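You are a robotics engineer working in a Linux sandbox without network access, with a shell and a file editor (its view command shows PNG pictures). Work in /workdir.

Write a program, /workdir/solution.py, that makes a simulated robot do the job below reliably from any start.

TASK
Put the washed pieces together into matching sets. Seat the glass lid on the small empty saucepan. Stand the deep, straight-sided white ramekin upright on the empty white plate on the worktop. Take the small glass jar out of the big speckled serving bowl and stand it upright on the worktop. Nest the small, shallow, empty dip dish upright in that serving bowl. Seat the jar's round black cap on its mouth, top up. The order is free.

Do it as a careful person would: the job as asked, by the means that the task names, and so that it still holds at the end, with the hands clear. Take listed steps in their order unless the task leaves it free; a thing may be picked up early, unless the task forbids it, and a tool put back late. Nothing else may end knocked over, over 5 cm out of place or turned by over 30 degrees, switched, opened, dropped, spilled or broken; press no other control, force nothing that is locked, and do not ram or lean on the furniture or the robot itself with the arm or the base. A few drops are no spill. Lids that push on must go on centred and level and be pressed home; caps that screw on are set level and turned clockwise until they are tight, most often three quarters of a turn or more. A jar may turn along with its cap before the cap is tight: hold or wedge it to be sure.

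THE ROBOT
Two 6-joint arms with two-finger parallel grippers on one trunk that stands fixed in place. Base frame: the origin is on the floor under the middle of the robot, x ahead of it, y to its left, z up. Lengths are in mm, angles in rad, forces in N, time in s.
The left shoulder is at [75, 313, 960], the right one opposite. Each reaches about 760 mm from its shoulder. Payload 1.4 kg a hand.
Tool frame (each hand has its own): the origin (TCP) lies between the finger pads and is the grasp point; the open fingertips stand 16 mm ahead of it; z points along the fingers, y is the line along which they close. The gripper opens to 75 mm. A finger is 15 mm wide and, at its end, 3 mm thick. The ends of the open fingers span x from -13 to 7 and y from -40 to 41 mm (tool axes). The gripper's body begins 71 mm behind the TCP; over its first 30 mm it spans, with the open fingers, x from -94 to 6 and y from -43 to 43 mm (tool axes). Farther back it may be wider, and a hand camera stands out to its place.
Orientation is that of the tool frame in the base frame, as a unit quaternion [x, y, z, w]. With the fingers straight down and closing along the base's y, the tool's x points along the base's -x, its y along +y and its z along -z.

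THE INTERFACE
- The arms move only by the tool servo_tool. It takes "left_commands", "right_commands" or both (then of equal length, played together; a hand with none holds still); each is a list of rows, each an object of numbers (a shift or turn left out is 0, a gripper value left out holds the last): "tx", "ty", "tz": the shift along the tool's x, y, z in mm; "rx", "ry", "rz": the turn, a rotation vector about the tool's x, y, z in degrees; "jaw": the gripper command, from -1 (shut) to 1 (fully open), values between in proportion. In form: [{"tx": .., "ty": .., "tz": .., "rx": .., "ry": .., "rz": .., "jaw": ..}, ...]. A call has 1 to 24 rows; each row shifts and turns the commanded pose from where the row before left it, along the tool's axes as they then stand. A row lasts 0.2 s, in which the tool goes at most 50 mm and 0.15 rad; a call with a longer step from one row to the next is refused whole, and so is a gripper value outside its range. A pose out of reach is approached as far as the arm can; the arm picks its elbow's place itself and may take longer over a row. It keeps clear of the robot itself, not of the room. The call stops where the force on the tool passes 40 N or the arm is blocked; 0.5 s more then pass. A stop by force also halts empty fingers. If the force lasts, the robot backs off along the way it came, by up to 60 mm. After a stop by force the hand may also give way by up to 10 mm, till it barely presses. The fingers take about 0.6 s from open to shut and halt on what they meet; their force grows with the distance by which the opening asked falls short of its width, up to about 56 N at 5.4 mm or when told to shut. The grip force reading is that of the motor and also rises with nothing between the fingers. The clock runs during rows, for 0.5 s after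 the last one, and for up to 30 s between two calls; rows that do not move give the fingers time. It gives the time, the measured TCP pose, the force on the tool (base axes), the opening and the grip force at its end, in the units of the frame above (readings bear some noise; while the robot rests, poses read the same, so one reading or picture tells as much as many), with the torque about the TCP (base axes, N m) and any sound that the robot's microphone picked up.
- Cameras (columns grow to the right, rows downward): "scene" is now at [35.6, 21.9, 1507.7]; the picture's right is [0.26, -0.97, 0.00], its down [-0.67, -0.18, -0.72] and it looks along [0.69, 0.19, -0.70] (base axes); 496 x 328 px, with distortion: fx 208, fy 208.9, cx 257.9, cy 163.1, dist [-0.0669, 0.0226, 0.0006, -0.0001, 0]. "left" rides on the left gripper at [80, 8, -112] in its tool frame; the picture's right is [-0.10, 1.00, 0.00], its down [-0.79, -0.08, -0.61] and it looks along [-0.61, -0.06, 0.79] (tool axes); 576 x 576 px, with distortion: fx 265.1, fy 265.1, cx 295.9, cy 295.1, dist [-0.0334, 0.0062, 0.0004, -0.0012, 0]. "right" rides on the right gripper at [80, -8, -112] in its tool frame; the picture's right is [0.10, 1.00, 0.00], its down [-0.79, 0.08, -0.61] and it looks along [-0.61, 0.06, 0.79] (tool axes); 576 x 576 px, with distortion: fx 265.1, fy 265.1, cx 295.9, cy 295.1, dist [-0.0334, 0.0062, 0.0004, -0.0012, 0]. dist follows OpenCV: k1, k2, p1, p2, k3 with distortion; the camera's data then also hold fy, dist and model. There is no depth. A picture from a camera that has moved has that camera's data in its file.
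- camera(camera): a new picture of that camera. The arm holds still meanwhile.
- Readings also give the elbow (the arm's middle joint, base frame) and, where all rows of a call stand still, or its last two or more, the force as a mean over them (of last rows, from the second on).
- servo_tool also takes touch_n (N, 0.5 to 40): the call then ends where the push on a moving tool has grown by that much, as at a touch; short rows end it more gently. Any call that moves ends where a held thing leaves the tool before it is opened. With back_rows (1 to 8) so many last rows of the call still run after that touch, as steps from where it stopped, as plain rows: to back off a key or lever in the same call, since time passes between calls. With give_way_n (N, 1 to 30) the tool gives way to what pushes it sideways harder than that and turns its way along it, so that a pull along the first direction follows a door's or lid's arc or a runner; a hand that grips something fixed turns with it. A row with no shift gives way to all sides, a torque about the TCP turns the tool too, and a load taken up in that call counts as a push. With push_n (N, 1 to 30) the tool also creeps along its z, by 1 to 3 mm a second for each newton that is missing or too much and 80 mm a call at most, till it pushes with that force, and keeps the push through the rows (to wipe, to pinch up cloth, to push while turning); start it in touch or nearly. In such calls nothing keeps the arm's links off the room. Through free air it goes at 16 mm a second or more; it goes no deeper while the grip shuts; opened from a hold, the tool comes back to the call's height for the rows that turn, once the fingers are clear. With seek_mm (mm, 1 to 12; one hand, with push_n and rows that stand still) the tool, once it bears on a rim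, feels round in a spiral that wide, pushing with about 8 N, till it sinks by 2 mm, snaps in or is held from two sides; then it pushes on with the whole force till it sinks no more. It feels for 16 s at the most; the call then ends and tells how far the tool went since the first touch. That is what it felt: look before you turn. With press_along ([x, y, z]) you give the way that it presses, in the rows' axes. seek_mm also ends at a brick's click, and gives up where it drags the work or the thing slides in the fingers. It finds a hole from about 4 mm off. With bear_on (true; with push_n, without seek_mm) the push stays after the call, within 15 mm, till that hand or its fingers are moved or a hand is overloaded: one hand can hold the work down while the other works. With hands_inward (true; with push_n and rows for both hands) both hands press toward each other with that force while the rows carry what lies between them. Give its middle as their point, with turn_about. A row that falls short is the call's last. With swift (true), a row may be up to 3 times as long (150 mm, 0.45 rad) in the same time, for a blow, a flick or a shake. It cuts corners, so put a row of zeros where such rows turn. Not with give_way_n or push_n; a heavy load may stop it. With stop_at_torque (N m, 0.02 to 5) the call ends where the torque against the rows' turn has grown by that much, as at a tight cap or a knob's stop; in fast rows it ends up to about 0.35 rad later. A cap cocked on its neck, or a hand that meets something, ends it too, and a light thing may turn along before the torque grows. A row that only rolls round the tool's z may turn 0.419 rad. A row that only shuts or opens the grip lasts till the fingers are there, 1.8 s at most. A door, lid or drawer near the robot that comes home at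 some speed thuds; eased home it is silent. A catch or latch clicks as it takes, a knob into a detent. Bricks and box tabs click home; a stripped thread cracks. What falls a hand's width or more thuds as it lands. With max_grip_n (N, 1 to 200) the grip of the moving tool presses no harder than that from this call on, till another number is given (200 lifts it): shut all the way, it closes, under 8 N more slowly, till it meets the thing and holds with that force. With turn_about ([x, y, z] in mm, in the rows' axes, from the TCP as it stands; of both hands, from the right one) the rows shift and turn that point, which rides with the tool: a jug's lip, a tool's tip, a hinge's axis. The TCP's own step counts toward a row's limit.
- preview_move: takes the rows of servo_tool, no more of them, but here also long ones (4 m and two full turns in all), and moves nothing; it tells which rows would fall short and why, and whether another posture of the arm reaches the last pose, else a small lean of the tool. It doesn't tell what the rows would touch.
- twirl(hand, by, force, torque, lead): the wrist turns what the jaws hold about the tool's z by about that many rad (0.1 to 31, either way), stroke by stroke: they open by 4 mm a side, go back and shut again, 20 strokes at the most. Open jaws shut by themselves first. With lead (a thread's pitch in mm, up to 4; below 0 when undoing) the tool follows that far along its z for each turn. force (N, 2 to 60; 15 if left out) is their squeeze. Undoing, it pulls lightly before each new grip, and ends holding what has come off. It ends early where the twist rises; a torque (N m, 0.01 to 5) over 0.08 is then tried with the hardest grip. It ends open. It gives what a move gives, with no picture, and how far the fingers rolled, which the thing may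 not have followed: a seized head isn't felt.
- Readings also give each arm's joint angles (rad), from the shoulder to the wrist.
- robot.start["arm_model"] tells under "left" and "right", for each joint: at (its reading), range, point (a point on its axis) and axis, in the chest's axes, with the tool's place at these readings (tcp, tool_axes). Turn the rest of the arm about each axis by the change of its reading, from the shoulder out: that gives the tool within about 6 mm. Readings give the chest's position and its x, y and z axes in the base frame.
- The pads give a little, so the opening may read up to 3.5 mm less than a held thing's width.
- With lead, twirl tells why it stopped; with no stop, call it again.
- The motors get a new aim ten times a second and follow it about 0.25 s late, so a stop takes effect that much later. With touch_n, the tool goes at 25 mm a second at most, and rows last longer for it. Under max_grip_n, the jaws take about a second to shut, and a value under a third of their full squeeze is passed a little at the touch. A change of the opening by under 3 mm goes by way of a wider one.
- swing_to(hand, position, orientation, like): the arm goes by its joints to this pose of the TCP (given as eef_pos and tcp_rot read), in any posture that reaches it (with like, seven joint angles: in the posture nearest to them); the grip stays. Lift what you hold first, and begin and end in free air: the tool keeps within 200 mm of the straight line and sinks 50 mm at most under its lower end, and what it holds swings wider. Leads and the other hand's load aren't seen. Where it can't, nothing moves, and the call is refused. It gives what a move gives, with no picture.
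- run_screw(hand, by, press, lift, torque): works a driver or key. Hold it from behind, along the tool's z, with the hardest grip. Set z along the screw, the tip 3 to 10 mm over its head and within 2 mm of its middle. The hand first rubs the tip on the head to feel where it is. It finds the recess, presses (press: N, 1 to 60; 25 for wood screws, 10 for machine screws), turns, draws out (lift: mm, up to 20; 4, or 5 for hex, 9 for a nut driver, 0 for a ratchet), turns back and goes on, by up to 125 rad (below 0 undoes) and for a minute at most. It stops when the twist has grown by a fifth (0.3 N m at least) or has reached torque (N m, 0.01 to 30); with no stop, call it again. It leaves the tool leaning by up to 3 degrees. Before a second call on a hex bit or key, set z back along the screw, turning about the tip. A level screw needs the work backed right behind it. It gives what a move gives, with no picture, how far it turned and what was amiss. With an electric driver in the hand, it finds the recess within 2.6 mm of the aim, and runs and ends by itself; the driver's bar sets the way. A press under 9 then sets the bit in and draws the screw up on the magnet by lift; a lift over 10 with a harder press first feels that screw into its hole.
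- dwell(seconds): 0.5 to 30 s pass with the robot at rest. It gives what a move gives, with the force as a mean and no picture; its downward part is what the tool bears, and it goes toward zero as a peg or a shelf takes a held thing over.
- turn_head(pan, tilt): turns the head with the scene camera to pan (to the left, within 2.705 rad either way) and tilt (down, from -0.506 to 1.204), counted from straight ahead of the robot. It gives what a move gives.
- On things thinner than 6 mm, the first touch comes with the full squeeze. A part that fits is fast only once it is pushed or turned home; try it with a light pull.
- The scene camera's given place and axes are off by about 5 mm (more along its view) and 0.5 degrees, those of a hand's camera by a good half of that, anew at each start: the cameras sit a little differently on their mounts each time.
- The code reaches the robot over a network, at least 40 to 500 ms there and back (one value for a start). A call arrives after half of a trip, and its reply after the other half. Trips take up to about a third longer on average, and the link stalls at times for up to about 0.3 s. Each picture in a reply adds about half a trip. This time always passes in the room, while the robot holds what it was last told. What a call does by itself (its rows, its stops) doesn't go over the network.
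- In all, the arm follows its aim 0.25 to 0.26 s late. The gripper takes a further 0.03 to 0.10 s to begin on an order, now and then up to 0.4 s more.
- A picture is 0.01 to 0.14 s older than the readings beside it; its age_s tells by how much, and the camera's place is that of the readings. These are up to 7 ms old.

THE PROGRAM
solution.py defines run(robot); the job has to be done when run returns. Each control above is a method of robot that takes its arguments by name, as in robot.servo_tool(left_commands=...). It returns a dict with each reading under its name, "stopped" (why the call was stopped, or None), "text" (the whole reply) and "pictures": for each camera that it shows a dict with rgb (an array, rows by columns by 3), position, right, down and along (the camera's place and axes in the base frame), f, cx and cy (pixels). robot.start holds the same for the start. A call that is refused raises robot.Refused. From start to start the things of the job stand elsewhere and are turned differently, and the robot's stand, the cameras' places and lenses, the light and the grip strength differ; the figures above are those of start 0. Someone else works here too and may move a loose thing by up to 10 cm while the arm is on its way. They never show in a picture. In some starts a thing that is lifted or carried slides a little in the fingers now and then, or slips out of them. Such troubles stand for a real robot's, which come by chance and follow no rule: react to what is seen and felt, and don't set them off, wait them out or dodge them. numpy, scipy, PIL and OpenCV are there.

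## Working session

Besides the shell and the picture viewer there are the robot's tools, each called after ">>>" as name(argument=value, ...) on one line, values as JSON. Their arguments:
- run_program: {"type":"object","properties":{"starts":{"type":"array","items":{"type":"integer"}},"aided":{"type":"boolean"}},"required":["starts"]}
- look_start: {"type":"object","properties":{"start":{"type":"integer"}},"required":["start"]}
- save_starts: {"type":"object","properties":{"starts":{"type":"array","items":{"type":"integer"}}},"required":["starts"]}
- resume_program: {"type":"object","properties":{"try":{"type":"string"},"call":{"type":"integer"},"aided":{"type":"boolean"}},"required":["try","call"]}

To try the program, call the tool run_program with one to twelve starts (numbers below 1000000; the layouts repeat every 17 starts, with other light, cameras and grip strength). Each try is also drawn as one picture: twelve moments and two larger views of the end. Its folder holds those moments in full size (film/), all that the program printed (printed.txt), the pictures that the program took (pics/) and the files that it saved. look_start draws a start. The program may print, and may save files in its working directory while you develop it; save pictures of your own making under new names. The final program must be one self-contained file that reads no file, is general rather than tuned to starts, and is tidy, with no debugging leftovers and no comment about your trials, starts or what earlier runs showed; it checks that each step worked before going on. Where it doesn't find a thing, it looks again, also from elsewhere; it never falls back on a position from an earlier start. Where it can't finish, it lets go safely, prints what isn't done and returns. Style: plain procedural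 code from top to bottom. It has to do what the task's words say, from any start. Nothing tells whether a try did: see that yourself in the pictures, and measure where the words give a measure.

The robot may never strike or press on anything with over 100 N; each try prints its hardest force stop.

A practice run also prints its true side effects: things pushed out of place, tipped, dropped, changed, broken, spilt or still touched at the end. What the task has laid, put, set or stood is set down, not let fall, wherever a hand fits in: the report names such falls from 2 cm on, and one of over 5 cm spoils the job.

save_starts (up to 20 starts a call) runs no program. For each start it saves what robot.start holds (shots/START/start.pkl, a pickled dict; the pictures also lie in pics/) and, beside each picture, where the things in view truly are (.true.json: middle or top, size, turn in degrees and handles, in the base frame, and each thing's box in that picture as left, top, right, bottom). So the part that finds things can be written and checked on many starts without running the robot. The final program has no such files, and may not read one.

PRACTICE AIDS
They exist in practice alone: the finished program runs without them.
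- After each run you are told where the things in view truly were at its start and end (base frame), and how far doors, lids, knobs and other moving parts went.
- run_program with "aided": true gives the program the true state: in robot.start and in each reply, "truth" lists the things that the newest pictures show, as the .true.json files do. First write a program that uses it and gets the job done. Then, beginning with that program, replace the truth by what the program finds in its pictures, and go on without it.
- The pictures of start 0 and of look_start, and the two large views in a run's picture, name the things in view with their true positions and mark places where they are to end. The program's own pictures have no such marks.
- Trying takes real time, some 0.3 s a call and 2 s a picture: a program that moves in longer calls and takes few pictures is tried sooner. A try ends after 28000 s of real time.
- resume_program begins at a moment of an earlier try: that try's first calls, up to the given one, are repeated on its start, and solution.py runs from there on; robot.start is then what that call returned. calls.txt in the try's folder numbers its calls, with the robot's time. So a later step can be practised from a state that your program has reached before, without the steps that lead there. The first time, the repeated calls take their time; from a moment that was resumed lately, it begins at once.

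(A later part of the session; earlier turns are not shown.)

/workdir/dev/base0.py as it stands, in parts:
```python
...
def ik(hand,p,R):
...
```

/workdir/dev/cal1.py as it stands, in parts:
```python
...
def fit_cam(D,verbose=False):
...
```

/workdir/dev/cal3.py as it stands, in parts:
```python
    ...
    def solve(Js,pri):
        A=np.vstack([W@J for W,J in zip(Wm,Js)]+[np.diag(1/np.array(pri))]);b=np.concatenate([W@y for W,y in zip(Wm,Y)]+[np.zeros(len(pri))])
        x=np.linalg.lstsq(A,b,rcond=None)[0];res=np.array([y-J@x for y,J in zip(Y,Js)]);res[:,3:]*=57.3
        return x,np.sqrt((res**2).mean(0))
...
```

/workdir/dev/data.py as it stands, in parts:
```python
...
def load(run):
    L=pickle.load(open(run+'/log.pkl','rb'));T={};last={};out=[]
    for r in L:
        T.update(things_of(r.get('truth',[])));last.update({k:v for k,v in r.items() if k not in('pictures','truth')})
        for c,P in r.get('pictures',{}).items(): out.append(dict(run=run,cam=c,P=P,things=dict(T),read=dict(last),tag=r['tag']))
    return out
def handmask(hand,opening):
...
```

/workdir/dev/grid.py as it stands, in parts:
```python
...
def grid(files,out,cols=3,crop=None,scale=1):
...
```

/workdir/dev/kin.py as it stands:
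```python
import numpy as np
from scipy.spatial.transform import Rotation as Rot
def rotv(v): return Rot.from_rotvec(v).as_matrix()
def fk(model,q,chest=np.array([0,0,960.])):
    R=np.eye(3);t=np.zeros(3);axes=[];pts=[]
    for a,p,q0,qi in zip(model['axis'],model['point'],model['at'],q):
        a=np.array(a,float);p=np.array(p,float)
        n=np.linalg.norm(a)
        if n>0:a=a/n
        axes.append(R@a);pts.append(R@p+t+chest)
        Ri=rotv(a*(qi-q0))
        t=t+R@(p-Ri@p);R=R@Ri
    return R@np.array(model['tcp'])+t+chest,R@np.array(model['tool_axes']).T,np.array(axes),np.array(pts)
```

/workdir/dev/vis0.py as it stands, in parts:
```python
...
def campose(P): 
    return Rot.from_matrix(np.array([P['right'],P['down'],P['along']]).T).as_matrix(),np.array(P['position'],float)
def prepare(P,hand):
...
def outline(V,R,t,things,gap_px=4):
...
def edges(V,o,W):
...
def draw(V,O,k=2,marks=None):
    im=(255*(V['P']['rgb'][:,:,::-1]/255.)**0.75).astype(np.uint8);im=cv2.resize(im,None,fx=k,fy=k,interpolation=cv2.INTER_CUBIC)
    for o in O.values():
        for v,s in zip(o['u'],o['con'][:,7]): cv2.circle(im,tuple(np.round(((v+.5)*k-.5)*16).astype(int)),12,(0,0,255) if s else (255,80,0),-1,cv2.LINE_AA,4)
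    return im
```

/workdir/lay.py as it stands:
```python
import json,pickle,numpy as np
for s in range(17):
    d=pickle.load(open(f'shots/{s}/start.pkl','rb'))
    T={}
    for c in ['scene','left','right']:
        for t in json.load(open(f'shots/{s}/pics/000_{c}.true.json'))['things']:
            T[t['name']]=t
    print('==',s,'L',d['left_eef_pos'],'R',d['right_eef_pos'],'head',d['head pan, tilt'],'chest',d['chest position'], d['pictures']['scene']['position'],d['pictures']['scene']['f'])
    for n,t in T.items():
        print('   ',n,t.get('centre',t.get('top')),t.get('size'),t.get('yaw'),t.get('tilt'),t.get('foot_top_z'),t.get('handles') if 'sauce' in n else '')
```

```bash
cd /workdir/dev; cat cal3.py; cat f2.py; cat det1.py; cat grid.py; python ../lay.py | head -60
```

```text
from data import *
from kin import fk
np.set_printoptions(precision=1,suppress=True,linewidth=200)
ALL=pickle.load(open('/tmp/all.pkl','rb'))
for run in sorted(set(D['run'] for D in ALL)):
  for h in['left','right']:
    G=[D for D in ALL if D['run']==run and D['cam']==h];Jj=[];Jt=[];Y=[];Wm=[]
    for D in G:
        rd=D['read'];p,Rt,ax,pts=fk(rd['arm_model'][h],rd[h+'_joint angles']);R0,t0=campose(D['P'])
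        w=Rot.from_matrix(D['R']@R0.T).as_rotvec();d=D['t']-t0
        D['loc']=np.r_[Rt.T@(d+np.cross(w,p-t0)),np.degrees(Rt.T@w)]
        Y.append(np.r_[d,w]);ax=np.delete(ax,2,0);pts=np.delete(pts,2,0)
        Jj.append(np.r_[np.cross(ax,t0-pts).T,ax.T]);Jt.append(np.block([[Rt,np.zeros((3,3))],[np.zeros((3,3)),Rt]]))
        Wm.append(np.linalg.inv(np.linalg.cholesky(D['cov']+np.diag([.7]*3+[.003]*3)**2)))
    def solve(Js,pri):
        A=np.vstack([W@J for W,J in zip(Wm,Js)]+[np.diag(1/np.array(pri))]);b=np.concatenate([W@y for W,y in zip(Wm,Y)]+[np.zeros(len(pri))])
        x=np.linalg.lstsq(A,b,rcond=None)[0];res=np.array([y-J@x for y,J in zip(Y,Js)]);res[:,3:]*=57.3
        return x,np.sqrt((res**2).mean(0))
    x,r=solve(Jt,[10]*3+[.1]*3);print(run[-8:],h,len(G),'rigid',x[:3],np.degrees(x[3:]),'rms',r)
    x,r=solve([np.c_[a,b] for a,b in zip(Jj,Jt)],[.03]*6+[10]*3+[.1]*3);print('      joints',np.degrees(x[:6]),x[6:9],np.degrees(x[9:]),'rms',r)
    if h=='left' and('start0' in run or 'start15' in run):
        for D in G:print('          ',D['loc'],D['tag'])
from data import *
from grid import grid
from scipy.optimize import least_squares
np.set_printoptions(precision=1,suppress=True,linewidth=200)
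Ds=[D for run in ['004_start0','005_start3','005_start8','005_start15'] for D in load('../runs/'+run) if D['cam']!='scene']
for s in range(17):
    d=pickle.load(open(f'../shots/{s}/start.pkl','rb'))
    if s not in(0,3,8,15):
        for h in('left','right'):Ds.append(dict(run=str(s),cam=h,P=d['pictures'][h],read=d))
M={}
for h in('left','right'):
    Rs=[];ts=[]
    for D in Ds:
        if D['cam']==h:
            Rt=Rot.from_quat(D['read'][h+'_tcp_rot']).as_matrix();R,t=campose(D['P']);Rs.append(Rt.T@R);ts.append(Rt.T@(t-D['read'][h+'_eef_pos']))
    M[h]=(Rot.from_matrix(Rs).mean().as_matrix(),np.mean(ts,0));print(h,np.round(M[h][0].T,4).tolist(),M[h][1],np.std(ts,0))
P=Ds[0]['P']
def tri(side,a,b):
    f=lambda v:np.r_[project(P,*M['right'],np.array([[v[0],side*(37.5+v[1]),v[2]]]))[0]-a,project(P,*M['right'],np.array([[v[0],side*v[1],v[2]]]))[0]-b]
    return least_squares(f,[0,0,0]).x
def onplane(side,a):
    v=least_squares(lambda v:project(P,*M['right'],np.array([[v[0],side*37.5,v[1]]]))[0]-a,[0,0]).x;return [v[0],0,v[1]]
A=[tri(-1,(222,258),(295,263)),tri(-1,(203,287),(284,292)),tri(-1,(115,352),(230,358)),tri(-1,(90,388),(222,393))]
B=[tri(1,(370,271),(300,264)),tri(1,(392,303),(311,295)),tri(1,(466,376),(364,371))]
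I=[[-7,0,10],[-48,0,-42]]
T=[[1,0,16],[1,2.5,16]]
LINES=[(-1,np.array(A)),(1,np.array(B)),(-1,np.array(I,float)),(1,np.array(I,float)),(-1,np.array(T,float)),(1,np.array(T,float))]
print(LINES)
off0=np.cumsum([0]+[l.size for _,l in LINES]);N=off0[-1]
keys=sorted(set((D['run'],D['cam']) for D in Ds));MX={k:np.zeros(6) for k in keys}
for D in Ds:D['V']=prepare(D['P'],None)
L0=np.concatenate([l.ravel() for _,l in LINES]);LX=L0.copy()
def pts(D):
    h=D['cam'];m=1 if h=='right' else -1;op=D['read'][h+'_opening'];x=MX[D['run'],h];R=rotv(x[3:])@M[h][0];t=M[h][1]+x[:3]
    X=[];Tn=[];W=[]
    for j,(side,l) in enumerate(LINES):
        if j>=2 and op<20:continue
        l=LX[off0[j]:off0[j+1]].reshape(-1,3);sg=np.array([1,side*m,1.])
        for i in range(len(l)-1):
            for s in (np.linspace(.12,.88,10) if j<4 else [.4,.5,.6]):
                X.append(((1-s)*l[i]+s*l[i+1]+[0,op/2,0])*sg);Tn.append((l[i+1]-l[i])*sg/np.linalg.norm(l[i+1]-l[i]));W.append((off0[j]+3*i,s,sg))
    X=np.array(X);u=project(P,R,t,X);tu=project(P,R,t,X+.1*np.array(Tn))-u;tu/=np.linalg.norm(tu,axis=1)[:,None];n=np.c_[tu[:,1],-tu[:,0]]
    g=np.stack([((project(P,R,t,X+0.1*e)-u)*n).sum(1)*10 for e in np.eye(3)],1)
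    J=np.zeros((len(X),N))
    for k,(o,s,sg) in enumerate(W):J[k,o:o+3]=g[k]*sg*(1-s);J[k,o+3:o+6]=g[k]*sg*s
    return dict(u=u,n=n,con=np.ones((len(u),8))),J,-np.c_[g,np.cross(X-t,g)]
for sig in[8,6,5,4,3,2,2,1.5,1,1,1,.8]:
    K=N+6*len(keys);pr=np.r_[[1/3.**2]*N,np.tile(1/np.r_[[1.7]*3,[.004]*3]**2,len(keys))]
    for j in(2,3,4,5):pr[off0[j]+1]=100
    for j in(2,3):pr[off0[j]+4]=100
    H=np.diag(pr);b=-pr*np.r_[LX-L0,np.concatenate([MX[k] for k in keys])];rs=[]
    for D in Ds:
        o,J,Jc=pts(D);off,s,_=edges(D['V'],o,16);k=s**2*np.exp(-.5*(off/sig)**2);tot=k.sum(1);y=(k*off).sum(1)/(tot+1e-9);w=tot/(tot+.1)*.2/(1 if D['run'].isdigit() else 6)
        F=np.zeros((len(y),K));F[:,:N]=J;i=N+6*keys.index((D['run'],D['cam']));F[:,i:i+6]=Jc
        H+=F.T@(F*w[:,None]);b+=F.T@(w*y);rs.append((np.sqrt((w*y*y).sum()/w.sum()),(tot>.1).mean()))
    dx=np.linalg.solve(H,b);LX+=dx[:N]
    for i,k in enumerate(keys):MX[k]+=dx[N+6*i:N+6*i+6]
print(np.mean(rs,0))
for j,(s,l) in enumerate(LINES):print(s,np.round(LX[off0[j]:off0[j+1]].reshape(-1,3),1).tolist())
Z=np.array([np.r_[v[:3],np.degrees(v[3:])] for v in MX.values()]);print(Z.mean(0),Z.std(0),np.abs(Z).max(0));print(Z[:8])
grid([draw(D['V'],{0:pts(D)[0]},2)[460:840,120:1040] for D in [Ds[i] for i in(3,30,50,60,-1,-4)]],'/tmp/a.png',2)
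from data import *
from grid import grid
import time
np.set_printoptions(precision=2,suppress=True,linewidth=200)
def scoremap(V,R,t,k,xs,ys,z=TOP,tile=12):
    P=V['P'];out=np.zeros((len(xs),len(ys)));S=SHAPES[k]
    for i in range(0,len(xs),tile):
        for j in range(0,len(ys),tile):
            G=np.stack(np.meshgrid(xs[i:i+tile],ys[j:j+tile],[z],indexing='ij'),-1)[:,:,0];c=G.mean((0,1))
            con=contour(S,t-c,max(S['R']/7,3*np.linalg.norm(t-c)/P['f']*0.6))
            u0=project(P,R,t,con[:,:3]+c);tu=project(P,R,t,con[:,:3]+c+.1*con[:,3:6])-u0;ln=np.linalg.norm(tu,axis=1)+1e-9
            n=np.c_[tu[:,1],-tu[:,0]]/ln[:,None];w=ln/ln.sum()
            u=project(P,R,t,G.reshape(-1,1,3)+con[:,:3])
            out[i:i+tile,j:j+tile]=((oriented(V,u,n[None])*sample(V['free'],u,True))@w).reshape(G.shape[:2])
    return out
if __name__=='__main__':
  for s in range(17):
    d=pickle.load(open(f'../shots/{s}/start.pkl','rb'));import json
    T=things_of(json.load(open(f'../shots/{s}/pics/000_scene.true.json'))['things'])
    P=d['pictures']['scene'];V=prepare(P,None);R,t=campose(P);xs=np.arange(280,850,4.);ys=np.arange(-640,560,4.);line=f'{s:2d} '
    t0=time.time()
    for k in SHAPES:
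        m=scoremap(V,R,t,k,xs,ys,TOP+7*(k=='jar'),25)
        if k not in T: line+=f'{k} - | ';continue
        near=np.hypot(xs[:,None]-T[k][0][0],ys[None]-T[k][0][1])<22
        a=m[near].max();m2=np.where(near,0,m);i,j=np.unravel_index(m2.argmax(),m.shape);o=min(T,key=lambda q:np.hypot(T[q][0][0]-xs[i],T[q][0][1]-ys[j]));dd=np.hypot(T[o][0][0]-xs[i],T[o][0][1]-ys[j])
        line+=f"{k} {a:.2f}/{m2.max():.2f}{o[:2] if dd<40 else '  '}{'!' if m2.max()>a else ' '}| "
    print(line,round(time.time()-t0,1))
import cv2,sys,numpy as np
def grid(files,out,cols=3,crop=None,scale=1):
    ims=[]
    for f in files:
        im=cv2.imread(f) if isinstance(f,str) else f
        if crop: im=im[crop[1]:crop[3],crop[0]:crop[2]]
        if scale!=1: im=cv2.resize(im,None,fx=scale,fy=scale,interpolation=cv2.INTER_CUBIC if scale>1 else cv2.INTER_AREA)
        ims.append(im)
    H=max(i.shape[0] for i in ims);W=max(i.shape[1] for i in ims)
    ims=[cv2.copyMakeBorder(i,0,H-i.shape[0],0,W-i.shape[1],0) for i in ims]
    while len(ims)%cols: ims.append(ims[0]*0)
    cv2.imwrite(out,np.vstack([np.hstack(ims[i:i+cols]) for i in range(0,len(ims),cols)]))Traceback (most recent call last):
  File "/workdir/dev/../lay.py", line 3, in <module>
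    d=pickle.load(open(f'shots/{s}/start.pkl','rb'))
                  ~~~~^^^^^^^^^^^^^^^^^^^^^^^^^^^^^
FileNotFoundError: [Errno 2] No such file or directory: 'shots/0/start.pkl'
```

```bash
cd /workdir/dev; cat > an6.py <<'E'
from data import *
from cal1 import fit_cam
from base0 import ik
import sys
np.set_printoptions(precision=1,suppress=True,linewidth=220)
run=sys.argv[1]
L=pickle.load(open('../runs/'+run+'/log.pkl','rb'))
Ds=load('../runs/'+run)
cm=[r['cmd'] for r in L if r['tag']=='p']
Ds=[D for D in Ds if D['tag']=='p']
out=[]
for D,c in zip(Ds,cm):
    h=D['cam'];fit_cam(D)
    p=np.array(D['read'][h+'_eef_pos']);Rr=Rot.from_quat(D['read'][h+'_tcp_rot']).as_matrix()
    Rc,tc=campose(D['P'])
    # true tcp
    dR=D['R']@Rc.T;pt=D['t']+dR@(p-tc)
    qc=ik(h,*c[h])[1];qr=np.array(D['read'][h+'_joint angles'])[[0,1,3,4,5,6]]
    if h=='left':qr=qr*[-1,1,1,1,1,-1]
    qr[4]-=np.pi/2
    qt=ik(h,pt,dR@Rr)[1]
    out.append((c[h][0],p,pt,qc,qr,qt,np.array(D['read'][h+'_wrist_force'])))
pickle.dump(out,open('/tmp/an6_'+run+'.pkl','wb'))
o0=out[0]
for o in out:
    print((o[0]-o0[0]),(o[1]-o[0]),(o[2]-o[1]),'|',1000*(o[3]-o0[3]),1000*(o[4]-o[3]),1000*(o[5]-o[4]))
E
python an6.py 006_start14
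```

```text
[0. 0. 0.] [ 1.3 -3.1  3.7] [-3.2 -4.7 -2.9] | [0. 0. 0. 0. 0. 0.] [ -7.4 -18.8  17.8 -13.3   0.2   0. ] [  -6.6   61.1 -101.7  108.4   -4.2   46.7]
[-4.8  6.4  0. ] [ 0.  -2.1  3.8] [-2.9 -8.1 -5.4] | [18.1  0.4 -0.7  0.3 -7.6 16.4] [ -4.4 -16.2  11.5  -6.6  10.8  -6.4] [-17.5  11.2  -4.4  35.8   6.1  30.6]
[-6.6  8.8  0. ] [ 1.  -2.2  3.5] [-2.9 -8.5 -5. ] | [ 24.8   0.8  -1.3   0.6 -10.5  22.5] [ -6.2 -12.6   9.1  -6.9  15.7  -6.5] [-17.2   7.5  -1.6  34.    0.4  28.8]
[-4.8  6.4  0. ] [-0.3 -0.6  3.3] [-3.3 -7.5 -4. ] | [18.1  0.4 -0.7  0.3 -7.6 16.4] [ -1.4 -12.2   8.5  -6.6  12.8  -2.4] [-15.6  24.4 -34.5  60.8   1.9  30.9]
[-3.  4.  0.] [-1.2  0.7  3.3] [-4.3 -6.2 -5.2] | [11.3  0.2 -0.3  0.1 -4.8 10.2] [  2.3 -12.    8.1  -6.4  10.    3.8] [-11.3  11.   -6.4  37.9  -0.6  32.4]
[-1.2  1.6  0. ] [-1.7  1.5  3.1] [-4.4 -6.  -5.2] | [ 4.5  0.  -0.   0.  -1.9  4.1] [ 5.1 -9.8  7.9 -6.3  5.1  5.9] [-10.9   7.6  -2.9  34.5   0.6  34.4]
[ 0.6 -0.8  0. ] [-1.2  1.6  3.2] [-4.2 -6.3 -5.1] | [-2.3  0.  -0.   0.   1.  -2. ] [ 4.9 -9.8  5.8 -6.3  2.2  7. ] [-11.4   8.8  -3.4  34.8   1.4  34. ]
[ 2.4 -3.2  0. ] [-0.5  1.1  3.2] [-4.2 -6.  -5.1] | [-9.   0.1 -0.2  0.1  3.8 -8.2] [ 3.6 -9.9  6.  -6.4 -1.6  6.2] [-11.5  12.   -8.5  36.8   6.   33.3]
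[ 4.2 -5.6  0. ] [-0.5  1.1  3.1] [-4.2 -5.9 -5.3] | [-15.8   0.3  -0.5   0.2   6.7 -14.3] [  3.4 -10.1   6.3  -6.5  -6.5   7.3] [-11.6  14.7 -12.2  39.7  11.8  32.6]
[ 6. -8.  0.] [-1.   1.4  3.2] [-4.  -5.8 -5.4] | [-22.6   0.7  -1.1   0.5   9.5 -20.5] [  4.2 -10.5   6.9  -6.8 -13.3   6.5] [-11.4  13.5 -10.   37.7  19.1  32. ]
[ 4.2 -5.6  0. ] [ 0.4 -0.4  3. ] [-4.3 -3.7 -2.6] | [-15.8   0.3  -0.5   0.2   6.7 -14.3] [ -0.6 -10.1   6.3  -6.5 -10.5   0.3] [  -3.7   62.1 -105.4  111.4    4.1   45.7]
[ 2.4 -3.2  0. ] [ 1.4 -1.7  2.9] [-3.6 -4.7 -2.8] | [-9.   0.1 -0.2  0.1  3.8 -8.2] [-3.4 -8.9  4.  -6.4 -7.6 -3.8] [  -7.3   60.  -100.1  109.     3.8   44. ]
[ 0.6 -0.8  0. ] [ 1.7 -2.   2.9] [-3.3 -5.2 -3.1] | [-2.3  0.  -0.   0.   1.  -2. ] [-5.1 -8.8  3.8 -6.3 -2.8 -7. ] [ -9.   55.7 -91.4 102.    4.1  41.6]
[-1.2  1.6  0. ] [ 1.  -1.6  3.2] [-4.1 -4.6 -2.2] | [ 4.5  0.  -0.   0.  -1.9  4.1] [-4.9 -8.8  2.9 -3.3  0.1 -7.1] [  -5.1   59.8 -102.9  111.6   -1.6   47.5]
[-3.  4.  0.] [ 0.7 -1.3  3.2] [-4.  -4.6 -2.6] | [11.3  0.2 -0.3  0.1 -4.8 10.2] [-4.7 -9.   3.1 -3.4  5.  -7.2] [ -4.   57.8 -97.8 107.6  -7.4  48.2]
[3.4 8.8 0. ] [-0.2 -1.4  2.7] [-4.  -4.7 -2.6] | [ 11.1  45.2 -73.2  28.   -4.7  10.1] [ -2.5 -15.   18.  -11.3   4.9  -7.1] [  -5.3   60.9 -107.9  112.4   -8.2   48.8]
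[ 5.8 10.6  0. ] [ 0.3 -1.   3.7] [-4.1 -4.7 -2.7] | [  11.    63.1 -102.7   39.6   -4.7   10. ] [ -2.4 -11.9   9.5  -7.9   4.9  -7. ] [  -5.5   57.7 -102.6  107.5   -7.    48.8]
[3.4 8.8 0. ] [ 0.9 -0.4 -0.9] [-4.3 -4.5 -2.8] | [ 11.1  45.2 -73.2  28.   -4.7  10.1] [-2.5  6.  -5.   2.7  4.9 -7.1] [  -4.2   58.6 -102.8  107.9   -8.7   51.6]
[1. 7. 0.] [ 1.2 -0.5 -4. ] [-4.  -4.7 -3.1] | [ 11.2  27.9 -44.9  17.1  -4.7  10.1] [ -2.5  16.3 -12.3   7.7   4.9  -7.1] [ -5.4  57.2 -97.2 105.5  -8.5  49. ]
[-1.4  5.2  0. ] [ 1.1 -0.3 -4.4] [-4.6 -4.8 -2.8] | [ 11.2  11.1 -17.8   6.7  -4.7  10.2] [ -2.6  17.1 -13.4  10.    5.   -5.2] [ -4.3  53.7 -90.3 102.   -8.8  48.6]
[-3.8  3.4  0. ] [ 0.6 -0.4 -5.2] [-4.7 -4.7 -2.8] | [11.3 -5.2  8.3 -3.1 -4.8 10.3] [-2.7 16.4 -7.5  6.8  5.  -5.3] [ -3.1  49.1 -83.   97.6  -9.6  49.8]
[-6.2  1.6  0. ] [ 1.3 -0.2 -4.3] [-4.6 -4.7 -2.8] | [ 11.4 -21.2  33.6 -12.4  -4.8  10.3] [ -2.8  18.4 -15.8   9.1   5.   -5.3] [ -4.3  52.6 -86.5 102.8  -7.8  49.2]
[-8.6 -0.2  0. ] [ 1.6  0.  -4.8] [-3.4 -7.9 -5.8] | [ 11.5 -36.7  58.  -21.2  -4.8  10.4] [ -2.9  19.9 -14.2   8.    5.1  -5.4] [-16.1   5.4   5.4  28.8   9.8  30.9]
[-11.  -2.   0.] [ 1.6  0.1 -4.9] [-3.5 -7.9 -5.8] | [ 11.6 -52.   81.7 -29.7  -4.9  10.5] [ -2.9  19.2 -12.9   7.4   5.1  -5.5] [-15.8   3.   10.3  24.3   9.5  30.2]
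[-8.6 -0.2  0. ] [-0.7 -1.7 -4.9] [-3.7 -7.9 -5.5] | [ 11.5 -36.7  58.  -21.2  -4.8  10.4] [-2.9  3.9 10.8 -1.   5.1 -5.4] [-15.4   1.7  11.3  23.5   8.8  30.6]
[-6.2  1.6  0. ] [ 0.1 -0.9  2.5] [-3.3 -7.9 -5.3] | [ 11.4 -21.2  33.6 -12.4  -4.8  10.3] [-2.8 -9.6  9.2 -5.9  5.  -5.3] [-16.2   5.2   2.   29.6  10.9  30.9]
[-3.8  3.4  0. ] [ 0.2 -0.8  2.9] [-3.3 -6.6 -4.2] | [11.3 -5.2  8.3 -3.1 -4.8 10.3] [ -2.7 -10.6   8.5  -6.2   5.   -5.3] [-12.6  27.5 -39.6  61.6   5.7  37. ]
[-1.4  5.2  0. ] [ 0.2 -0.1  2.6] [-4.4 -4.7 -2.5] | [ 11.2  11.1 -17.8   6.7  -4.7  10.2] [ -1.6 -10.9   9.6 -10.    5.   -3.2] [ -3.7  52.7 -90.3 102.7  -9.4  47.8]
[1. 7. 0.] [-0.5 -0.4  3.7] [-3.9 -4.2 -2.7] | [ 11.2  27.9 -44.9  17.1  -4.7  10.1] [ -1.5 -13.7  10.7  -7.3   4.9  -5.1] [  -4.    62.2 -107.6  111.2   -7.1   48.8]
[1. 7. 8.] [-0.3 -0.6  2.8] [-3.  -7.9 -5.1] | [ 11.2  41.  -99.3  58.3  -4.7  10.1] [ -1.5 -12.8  11.1  -6.6   4.9  -5.1] [-17.   13.8 -11.3  39.4  11.7  31.8]
[ 1.  7. 11.] [-0.6 -0.8  3.3] [-2.7 -7.4 -4.9] | [  11.2   46.7 -121.1   74.5   -4.7   10.1] [ -1.5 -16.5  16.9 -10.7   4.9  -5.1] [-16.2  19.  -22.1  46.7  10.   33.3]
[1. 7. 8.] [ 0.2 -0.5  6.1] [-2.9 -7.5 -5.2] | [ 11.2  41.  -99.3  58.3  -4.7  10.1] [ -2.5 -10.8  -4.9   1.4   4.9  -5.1] [-15.6  17.3 -16.9  44.2  10.7  32. ]
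[1. 7. 5.] [ 0.2 -0.6  2.8] [-2.9 -7.5 -5.2] | [ 11.2  35.8 -78.3  42.6  -4.7  10.1] [-2.5 -5.6 -0.9  2.2  4.9 -5.1] [-16.   19.3 -21.1  45.6  11.2  32.4]
[1. 7. 2.] [ 0.  -0.8  0.7] [-4.5 -4.3 -2.7] | [ 11.2  30.9 -58.   27.2  -4.7  10.1] [-2.5  1.3 -2.1  3.6  4.9 -5.1] [  -3.1   58.7 -104.2  110.1   -8.9   49.9]
[ 1.  7. -1.] [ 0.2 -0.6 -2.7] [-3.  -7.8 -4.8] | [ 11.2  26.4 -38.5  12.1  -4.7  10.1] [-1.5  3.8  2.3  0.7  4.9 -3.1] [-17.4  27.6 -36.   59.8  10.9  30.3]
[ 1.  7. -4.] [ 0.1 -0.6 -2.3] [-5.  -4.2 -3. ] | [ 11.2  22.3 -19.6  -2.7  -4.7  10.1] [-2.5  7.9 -5.6  5.5  4.9 -3.1] [ -1.5  55.3 -93.1 105.5 -11.1  50. ]
[ 1.  7. -7.] [-0.2 -0.6 -5.8] [-3.7 -7.9 -5.5] | [ 11.2  18.5  -1.2 -17.3  -4.7  10.1] [-1.5 11.7  2.1  2.   4.9 -3.1] [-15.    3.7   7.1  27.3   7.6  32.4]
[  1.   7. -10.] [ 0.6 -0.1 -4. ] [-5.  -4.9 -3.2] | [ 11.2  15.1  16.5 -31.6  -4.7  10.1] [ -1.5  15.1 -10.7   8.3   4.9  -3.1] [ -4.1  44.6 -73.8  91.6  -9.4  49.2]
[ 1.  7. -7.] [ 0.1 -0.2 -7. ] [-5.1 -5.  -3.3] | [ 11.2  18.5  -1.2 -17.3  -4.7  10.1] [-1.5 11.7  7.1 -5.   4.9 -3.1] [ -3.7  43.8 -72.3  91.9  -8.6  47.9]
[ 1.  7. -4.] [ 0.4 -0.  -5.4] [-4.8 -4.5 -3.1] | [ 11.2  22.3 -19.6  -2.7  -4.7  10.1] [-1.5  7.9  8.4 -6.5  4.9 -3.1] [ -3.4  49.9 -84.5  97.8  -8.6  49. ]
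[ 1.  7. -1.] [ 0.4 -0.  -4.5] [-5.  -4.5 -3.2] | [ 11.2  26.4 -38.5  12.1  -4.7  10.1] [-1.5  3.8 13.3 -9.3  4.9 -3.1] [ -2.5  49.6 -84.9  97.1 -10.4  47.6]
[1. 7. 2.] [ 0.1 -0.  -2.3] [-4.7 -4.4 -2.7] | [ 11.2  30.9 -58.   27.2  -4.7  10.1] [ -1.5  -2.7  12.9 -10.4   4.9  -3.1] [ -2.6  54.6 -92.5 102.9 -10.1  49.6]
[1. 7. 5.] [ 0.6 -0.2  2.1] [-3.  -7.4 -5.5] | [ 11.2  35.8 -78.3  42.6  -4.7  10.1] [-1.5 -7.6  6.1 -6.8  4.9 -3.1] [-16.9  16.  -14.1  41.2  12.5  29.6]
[1. 7. 5.] [ 1.1 -0.7  2.3] [-2.9 -7.6 -5.6] | [ 37.   38.9 -82.3  46.  -85.4  33.7] [ -4.4  -8.7   6.2  -8.3 163.6  -5.7] [ -16.    18.2  -17.2   45.1 -145.6   33.1]
[1. 7. 5.] [-0.7  0.5  1.7] [-3.8 -5.8 -5.3] | [ 24.1  36.8 -79.8  43.8 -45.1  21.9] [ 3.5 -6.6  5.6 -3.1 95.3  4.1] [-10.9  22.4 -26.5  49.9 -93.2  33.9]
[1. 7. 5.] [-0.4  0.6  1.2] [-3.9 -5.9 -5.1] | [ 11.2  35.8 -78.3  42.6  -4.7  10.1] [ 3.5 -5.6  7.1 -4.8 16.9  3.9] [-11.3  22.9 -29.5  52.  -14.9  34.3]
[1. 7. 5.] [-0.8  0.8  2.2] [-3.9 -6.2 -5.2] | [ -1.8  35.7 -77.8  42.2  35.7  -1.6] [  3.4  -2.5  -3.3   3.5 -67.5   6.6] [-12.2  17.4 -18.1  44.1  72.2  32.6]
[1. 7. 5.] [-0.4  0.9  2.5] [-4.2 -6.3 -5.1] | [-14.7  36.7 -78.4  42.7  76.  -13.4] [   3.4   -4.5   -0.8    0.  -143.8    8.4] [-11.7  16.8 -16.9  43.7 146.4  31.9]
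[1. 7. 5.] [ 0.9 -1.9  2. ] [-3.9 -4.8 -2.5] | [ 11.2  35.8 -78.3  42.6  -4.7  10.1] [-4.5 -0.6 -6.9  5.2  6.9 -1.1] [  -5.6   60.6 -105.4  110.7  -11.9   48.3]
[1. 7. 5.] [ 1.5 -1.   4.3] [-2.7 -3.6 -1.8] | [  10.9  157.2 -300.2  212.9   -3.9   10.2] [ -4.3  -1.  -12.9   5.8   4.1  -3.2] [  -5.   147.7 -279.5  198.9   -7.5   47.6]
[1. 7. 5.] [ 1.7 -0.5 -7.5] [-3.2 -4.3 -3. ] | [  11.    91.4 -179.3  122.8   -4.3   10.1] [ -4.4  34.8 -32.9  24.9   6.5  -3.1] [  -5.5   95.3 -168.4  141.9   -7.7   47. ]
[1. 7. 5.] [ 1.5 -0.7 -3.4] [-3.6 -4.4 -3.1] | [ 11.2  35.8 -78.3  42.6  -4.7  10.1] [ -2.5  20.4 -23.9  17.2   7.9  -1.1] [  -7.    73.3 -124.6  121.4   -9.6   45.5]
[1. 7. 5.] [ 1.1 -0.9 -4.5] [-4.5 -4.2 -3.6] | [ 11.3 -13.6  10.7 -31.9  -5.1  10.1] [-2.7 13.8 -7.9  8.6  8.3 -1.1] [ -4.4  55.2 -90.5 100.5 -13.3  48.9]
[1. 7. 5.] [ 0.7 -1.  -5.5] [-4.9 -5.  -3.8] | [  11.5  -58.6   91.4 -102.6   -5.6   10. ] [-2.8 15.8 -6.6  9.3 10.8 -1. ] [ -3.9  39.1 -63.6  85.  -17.8  48.1]
[1. 7. 5.] [-0.1 -1.4  6. ] [-2.7 -7.9 -5.1] | [ 11.2  35.8 -78.3  42.6  -4.7  10.1] [ -2.5 -19.6  13.1  -8.8   6.9  -1.1] [-17.8  14.9 -15.7  42.7   8.6  30. ]
[1. 7. 5.] [-0.6 -0.6  3.1] [-3.6 -6.1 -4.9] | [  4.3  35.  -76.8  41.8  -1.8  73.7] [  0.3 -11.8   9.6  -6.1   5.   -8.7] [-11.5  21.3 -26.5  51.1   2.5  33.9]
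[1. 7. 5.] [ 0.  -0.7  3.3] [-3.2 -6.8 -5.2] | [  7.7  35.5 -77.8  42.3  -3.3  41.9] [-1.1 -5.3 -3.4  2.4  6.5  5.1] [-14.7  16.4 -15.6  43.2   3.4  33.4]
[1. 7. 5.] [ 0.  -1.2  3.7] [-2.8 -7.6 -5.2] | [ 11.2  35.8 -78.3  42.6  -4.7  10.1] [-2.5 -2.6 -9.9  9.2  7.9  6.9] [-17.1  14.9 -13.4  41.3   4.9  33. ]
[1. 7. 5.] [ 1.  -1.4  4. ] [-3.  -7.5 -4.7] | [ 14.6  35.7 -78.2  42.5  -6.2 -21.7] [ -5.   -2.5 -10.    7.2  11.4   9.7] [-14.7  23.5 -31.7  55.2  -2.9  35.9]
[1. 7. 5.] [ 0.7 -0.5  1.4] [-4.4 -4.8 -2.8] | [ 18.   35.4 -77.5  42.2  -7.6 -53.5] [-3.4 -2.2 -0.7 -1.5 14.8  6.5] [  -3.5   60.8 -105.2  110.9  -22.1   49. ]
[1. 7. 5.] [ 0.3 -0.7  1.9] [-3.7 -6.1 -5.2] | [ 11.2  35.8 -78.3  42.6  -4.7  10.1] [-1.5 -2.6 -2.9  3.2  9.9 -8.1] [-11.6  19.4 -21.   45.6   0.8  31.6]
```

```bash
cd /workdir/dev; cat > an6b.py <<'E'
from data import *
from grid import grid
import sys
np.set_printoptions(precision=1,suppress=True,linewidth=220)
run=sys.argv[1]
Ds=[D for D in load('../runs/'+run) if D['tag']=='p']
# sparse optical flow against the first picture, with the plane z=900/912 and the read poses
P0=Ds[0]['P'];R0,t0=campose(P0)
def rays(P,u):
    K=np.array([[P['f'],0,P['cx']],[0,P['fy'],P['cy']],[0,0,1]])
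    x=cv2.undistortPoints(u.reshape(-1,1,2).astype(np.float64),K,np.array(P['dist'],float)).reshape(-1,2)
    return np.c_[x,np.ones(len(x))]
from cal1 import fit_cam
fit_cam(Ds[0]);Rf,tf=Ds[0]['R'],Ds[0]['t']
c0=Ds[0]['things']['cap'][0]
def fitcap(D,c):
    P=D['P'];V=prepare(P,handmask(D['cam'],75));R,t=campose(P)
    # rigid correction from the first picture
    dR=Rf@R0.T;t=tf+dR@(t-t0);R=dR@R
    c=c.copy()
    for sig,W in[(6,16),(4,12),(2.5,8),(1.5,5),(1,4),(.8,3)]:
        o=outline(V,R,t,{'cap':(c,np.eye(3))})['cap'];off,s,_=edges(V,o,W);J=o['g'][:,:2];dx=np.zeros(2)
        for it in range(8):
            k=s*np.exp(-.5*((off-(J@dx)[:,None])/sig)**2);tot=k.sum(1);y=(k*off).sum(1)/(tot+1e-9);ww=o['w']*tot/(tot+.15)
            dx=np.linalg.solve(J.T@(J*ww[:,None])+1e-3*np.eye(2),J.T@(ww*y))
        c[:2]+=dx
    return c,V,R,t
h=Ds[0]['cam'];p0=np.array(Ds[0]['read'][h+'_eef_pos']);q0=np.array(Ds[0]['read'][h+'_joint angles'])
for D in Ds:
    c,V,R,t=fitcap(D,c0)
    print(np.array(D['read'][h+'_eef_pos'])-p0,(1000*(np.array(D['read'][h+'_joint angles'])-q0))[[0,1,3,4,5,6]].astype(int),(c-c0)[:2])
grid([draw(V,outline(V,R,t,D['things']),1.5)],'/tmp/a.png',1)
E
python an6b.py 006_start14
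```

```text
[0. 0. 0.] [0 0 0 0 0 0] [-1.   2.1]
[-6.   7.5  0.1] [21  3 -6  7  3 10] [-0.2  2.5]
[-6.8  9.8 -0.2] [26  7 -9  7  5 16] [-0.4  2.7]
[-6.3  9.  -0.4] [24  7 -9  7  5 14] [0.4 1.6]
[-5.5  7.8 -0.4] [21  7 -9  7  5 14] [1.1 0.4]
[-4.2  6.2 -0.6] [17  9 -9  7  3 10] [1.  0.1]
[-1.9  3.9 -0.5] [ 10   9 -11   7   3   5] [0.7 0.2]
[ 0.6  1.  -0.5] [  2   9 -11   7   2  -2] [ 0.5 -0.3]
[ 2.4 -1.4 -0.6] [ -5   9 -11   7   0  -7] [ 0.6 -0.3]
[ 3.7 -3.5 -0.5] [-11   9 -11   7  -4 -14] [ 0.4 -0.5]
[ 3.3 -2.9 -0.7] [ -9   9 -11   7  -4 -14] [-0.   0.7]
[ 2.5 -1.8 -0.8] [ -5  10 -13   7  -4 -12] [-0.6  1.8]
[ 1.   0.3 -0.8] [  0  10 -13   7  -2  -9] [-0.9  2.1]
[-1.5  3.1 -0.5] [  7  10 -14  10  -2  -3] [-0.6  2.1]
[-3.6  5.8 -0.5] [ 14  10 -14  10   0   3] [-0.3  2.4]
[ 2.  10.5 -1. ] [ 16  49 -72  30   0   3] [-0.6  1.9]
[ 4.9 12.7  0. ] [  16   70 -110   44    0    3] [-0.7  1.4]
[ 3.1 11.5 -4.6] [ 16  70 -95  44   0   3] [-0.7  1.6]
[ 1.   9.6 -7.7] [ 16  63 -74  38   0   3] [-0.8  2.1]
[-1.6  8.  -8.1] [ 16  47 -48  30   0   5] [-0.5  2.3]
[-4.5  6.2 -8.9] [ 16  30 -16  16   0   5] [-0.4  2.6]
[-6.2  4.6 -8. ] [16 16  0 10  0  5] [-0.1  2.8]
[-8.3  3.  -8.5] [16  2 26  0  0  5] [0.1 2.6]
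[-10.7   1.3  -8.6] [ 16 -13  51  -8   0   5] [0.2 2.8]
[-10.6   1.3  -8.6] [ 16 -13  51  -8   0   5] [0.1 2.6]
[-7.4  3.9 -1.2] [ 16 -11  25  -4   0   5] [-0.1  2.3]
[-4.9  5.8 -0.8] [16  3  0  4  0  5] [-0.4  2. ]
[-2.5  8.2 -1.1] [ 17  19 -25  10   0   7] [-0.5  2.1]
[-0.7  9.7  0. ] [ 17  33 -51  22   0   5] [-0.5  1.8]
[-0.5  9.5  7.1] [  17   47 -105   64    0    5] [0.  1.7]
[-0.8  9.3 10.6] [  17   49 -121   76    0    5] [-0.2  1.5]
[ 0.   9.6 10.4] [  16   49 -121   72    0    5] [0.1 1.3]
[0.  9.5 4.1] [ 16  49 -96  58   0   5] [-0.1  1.4]
[-0.2  9.3 -1. ] [ 16  51 -77  44   0   5] [-0.2  1.7]
[ 0.   9.5 -7.4] [ 17  49 -53  26   0   7] [-0.1  1.7]
[ -0.1   9.5 -10. ] [ 16  49 -42  16   0   7] [0.  1.6]
[ -0.4   9.5 -16.5] [ 17  49 -16  -2   0   7] [-0.2  2. ]
[  0.4  10.  -17.7] [ 17  49 -11 -10   0   7] [-0.6  2. ]
[ -0.1   9.9 -17.7] [ 17  49 -11  -8   0   7] [-0.4  2.1]
[  0.2  10.1 -13.1] [ 17  49 -28   4   0   7] [-0.4  1.7]
[ 0.2 10.1 -9.2] [ 17  49 -42  16   0   7] [-0.   1.9]
[-0.1 10.1 -4. ] [ 17  47 -62  30   0   7] [-0.2  1.7]
[0.4 9.9 3.4] [ 17  47 -89  48   0   7] [0.1 1.3]
[0.9 9.4 3.6] [ 40  49 -93  50  78  28] [-0.3  1.6]
[-0.9 10.6  3. ] [ 35  49 -91  54  50  26] [0.9 0. ]
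[-0.6 10.7  2.5] [ 22  49 -88  50  12  14] [ 1.  -0.1]
[-1.  10.9  3.5] [  9  52 -98  58 -32   5] [1.1 0.2]
[-0.6 11.   3.8] [ -4  51 -96  56 -68  -5] [1.4 0.4]
[0.7 8.2 3.3] [  14   54 -102   60    2    9] [-0.5  2.1]
[1.3 9.1 5.6] [  14  175 -330  231    0    7] [-1.6  1.2]
[ 1.5  9.6 -6.2] [  14  145 -229  161    2    7] [-1.2  1.9]
[ 1.3  9.4 -2.1] [  16   75 -119   72    3    9] [-0.4  2.1]
[ 0.9  9.2 -3.2] [ 16  19 -14 -10   3   9] [0.3 1.9]
[ 0.5  9.1 -4.2] [ 16 -23  67 -80   5   9] [0.5 2.3]
[-0.3  8.7  7.3] [ 16  35 -82  46   2   9] [-0.3  1.7]
[-0.8  9.5  4.4] [ 12  42 -84  48   3  65] [0.4 0.1]
[-0.2  9.4  4.6] [ 14  49 -98  58   3  47] [0.2 0.8]
[-0.2  8.9  5. ] [  16   52 -105   64    3   17] [-0.3  1.5]
[0.8 8.7 5.3] [  17   52 -105   62    5  -12] [-0.4  1.9]
[0.5 9.6 2.7] [ 22  52 -95  54   7 -47] [-0.1  2.2]
[0.1 9.4 3.2] [ 17  52 -98  58   5   2] [0.6 0.1]
```

```bash
cd /workdir; cat lay.py; python lay.py | cut -c1-220 | head -60
```

```text
import json,pickle,numpy as np
for s in range(17):
    d=pickle.load(open(f'shots/{s}/start.pkl','rb'))
    T={}
    for c in ['scene','left','right']:
        for t in json.load(open(f'shots/{s}/pics/000_{c}.true.json'))['things']:
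            T[t['name']]=t
    print('==',s,'L',d['left_eef_pos'],'R',d['right_eef_pos'],'head',d['head pan, tilt'],'chest',d['chest position'], d['pictures']['scene']['position'],d['pictures']['scene']['f'])
    for n,t in T.items():
        print('   ',n,t.get('centre',t.get('top')),t.get('size'),t.get('yaw'),t.get('tilt'),t.get('foot_top_z'),t.get('handles') if 'sauce' in n else '')
== 0 L [309.3, 552.7, 892.8] R [397.8, -299.0, 886.1] head [0.262, 0.771] chest [-0.1, 0.1, 959.8] [  35.6   21.9 1507.7] 208.0
    small saucepan lid [478.0, 327.0, 929.0] [180.0, 180.0, 58.0] -97.0 0 [900.0, 958.0] [[478.0, 327.0, 952.0]]
    small saucepan [686.0, 412.0, 949.0] [344.0, 178.0, 97.0] 90.0 0 [900.0, 997.0] [[686.0, 521.0, 985.0]]
    ramekin [440.0, 50.0, 923.0] [90.0, 88.0, 46.0] -90.0 0 [900.0, 946.0] 
    side plate [630.0, 95.0, 910.0] [200.0, 197.0, 20.0] -90.0 0 [900.0, 920.0] 
    green pesto jar [630.0, -125.0, 950.0] [60.0, 60.0, 86.0] -90.0 0 [907.0, 993.0] 
    right worktop [770.0, 115.0, 900.0] [670.0, 780.0] -90.0 None None 
    dip dish [410.0, -134.0, 915.0] [85.0, 83.0, 30.0] 104.0 0 [900.0, 930.0] 
    serving bowl [630.0, -125.0, 942.0] [212.0, 209.0, 85.0] -90.0 0 [900.0, 985.0] 
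    lid [450.0, 140.0, 906.0] [51.0, 51.0, 13.0] -90.0 0 [900.0, 913.0] 
    inset hob front knob [515.0, 538.0, 920.0] None None None None 
    hob isolator switch [600.0, -281.0, 720.0] None None None None 
    inset hob rear knob [620.0, 538.0, 920.0] None None None None 
    right pan cupboard door [394.0, 638.0, 510.0] None None None None 
    striped tea towel [592.0, 899.0, 915.0] None None None None 
== 1 L [307.1, 298.5, 885.3] R [307.2, -300.4, 884.7] head [0.147, 0.834] chest [0.2, -0.1, 959.9] [  34.5   11.9 1502.5] 227.9
    small saucepan lid [470.0, 200.0, 929.0] [180.0, 180.0, 58.0] -90.0 0 [900.0, 958.0] [[470.0, 200.0, 952.0]]
    small saucepan [676.0, 282.0, 949.0] [344.0, 178.0, 97.0] 91.0 0 [900.0, 997.0] [[675.0, 391.0, 985.0]]
    ramekin [434.0, -140.0, 923.0] [90.0, 88.0, 46.0] 43.0 0 [900.0, 946.0] 
    side plate [630.0, -5.0, 910.0] [200.0, 197.0, 20.0] -90.0 0 [900.0, 920.0] 
    green pesto jar [630.0, -225.0, 950.0] [60.0, 60.0, 86.0] -90.0 0 [907.0, 993.0] 
    right worktop [770.0, 15.0, 900.0] [670.0, 780.0] -90.0 None None 
    dip dish [433.0, -298.0, 915.0] [85.0, 83.0, 30.0] -85.0 0 [900.0, 930.0] 
    serving bowl [630.0, -225.0, 942.0] [212.0, 209.0, 85.0] -90.0 0 [900.0, 985.0] 
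    lid [450.0, 40.0, 906.0] [51.0, 51.0, 13.0] -90.0 0 [900.0, 913.0] 
    inset hob front knob [515.0, 438.0, 920.0] None None None None 
    inset hob rear knob [620.0, 438.0, 920.0] None None None None 
    top utensil chest drawer [592.0, 0.0, 779.0] None None None None 
== 2 L [309.1, 551.8, 887.7] R [398.4, -302.3, 885.8] head [0.099, 0.819] chest [-0.1, -0.2, 960.0] [  35.7    8.2 1503.7] 208.2
    small saucepan lid [470.0, 300.0, 929.0] [180.0, 180.0, 58.0] -90.0 0 [900.0, 958.0] [[470.0, 300.0, 952.0]]
    small saucepan [711.0, 404.0, 949.0] [344.0, 178.0, 97.0] 99.0 0 [900.0, 997.0] [[694.0, 512.0, 985.0]]
    ramekin [424.0, 28.0, 923.0] [90.0, 88.0, 46.0] -175.0 0 [900.0, 946.0] 
    side plate [630.0, 95.0, 910.0] [200.0, 197.0, 20.0] -90.0 0 [900.0, 920.0] 
    green pesto jar [630.0, -125.0, 950.0] [60.0, 60.0, 86.0] -90.0 0 [907.0, 993.0] 
    right worktop [770.0, 115.0, 900.0] [670.0, 780.0] -90.0 None None 
    dip dish [430.0, -102.0, 915.0] [85.0, 83.0, 30.0] -74.0 0 [900.0, 930.0] 
    serving bowl [630.0, -125.0, 942.0] [212.0, 209.0, 85.0] -90.0 0 [900.0, 985.0] 
    lid [450.0, 140.0, 906.0] [51.0, 51.0, 13.0] -90.0 0 [900.0, 913.0] 
    inset hob front knob [515.0, 538.0, 920.0] None None None None 
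    hob isolator switch [600.0, -281.0, 720.0] None None None None 
    inset hob rear knob [620.0, 538.0, 920.0] None None None None 
    right pan cupboard door [394.0, 638.0, 510.0] None None None None 
    striped tea towel [592.0, 899.0, 915.0] None None None None 
== 3 L [306.4, 300.2, 885.3] R [293.2, -377.7, 884.3] head [-0.23, 0.77] chest [-0.1, 0.1, 959.9] [  36.3  -19.4 1507.9] 231.3
    small saucepan lid [431.0, 70.0, 929.0] [180.0, 180.0, 58.0] -169.0 0 [900.0, 958.0] [[431.0, 70.0, 952.0]]
    small saucepan [679.0, 138.0, 949.0] [344.0, 178.0, 97.0] 94.0 0 [900.0, 997.0] [[672.0, 247.0, 985.0]]
    ramekin [399.0, -226.0, 923.0] [90.0, 88.0, 46.0] -154.0 0 [900.0, 946.0] 
    side plate [630.0, -155.0, 910.0] [200.0, 197.0, 20.0] -90.0 0 [900.0, 920.0] 
    green pesto jar [630.0, -375.0, 950.0] [60.0, 60.0, 86.0] -90.0 0 [907.0, 993.0] 
    right worktop [770.0, -135.0, 900.0] [670.0, 780.0] -90.0 None None 
    dip dish [453.0, -430.0, 915.0] [85.0, 83.0, 30.0] 118.0 0 [900.0, 930.0] 
    serving bowl [630.0, -375.0, 942.0] [212.0, 209.0, 85.0] -90.0 0 [900.0, 985.0] 
    lid [450.0, -110.0, 906.0] [51.0, 51.0, 13.0] -90.0 0 [900.0, 913.0] 
    inset hob front knob [515.0, 288.0, 920.0] None None None None 
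    inset hob rear knob [620.0, 288.0, 920.0] None None None None 
    top utensil chest drawer [592.0, -150.0, 779.0] None None None None 
    right pan cupboard door [394.0, 388.0, 510.0] None None None None 
    second utensil chest drawer [592.0, -150.0, 635.0] None None None None 
== 4 L [305.3, 300.3, 884.8] R [305.7, -298.2, 884.5] head [-0.033, 0.726] chest [-0.0, 0.1, 960.1] [  40.5   -2.9 1511.7] 224.4
    small saucepan lid [448.0, 236.0, 929.0] [180.0, 180.0, 58.0] 113.0 0 [900.0, 958.0] [[448.0, 236.0, 952.0]]Exception ignored on flushing sys.stdout:
BrokenPipeError: [Errno 32] Broken pipe
```

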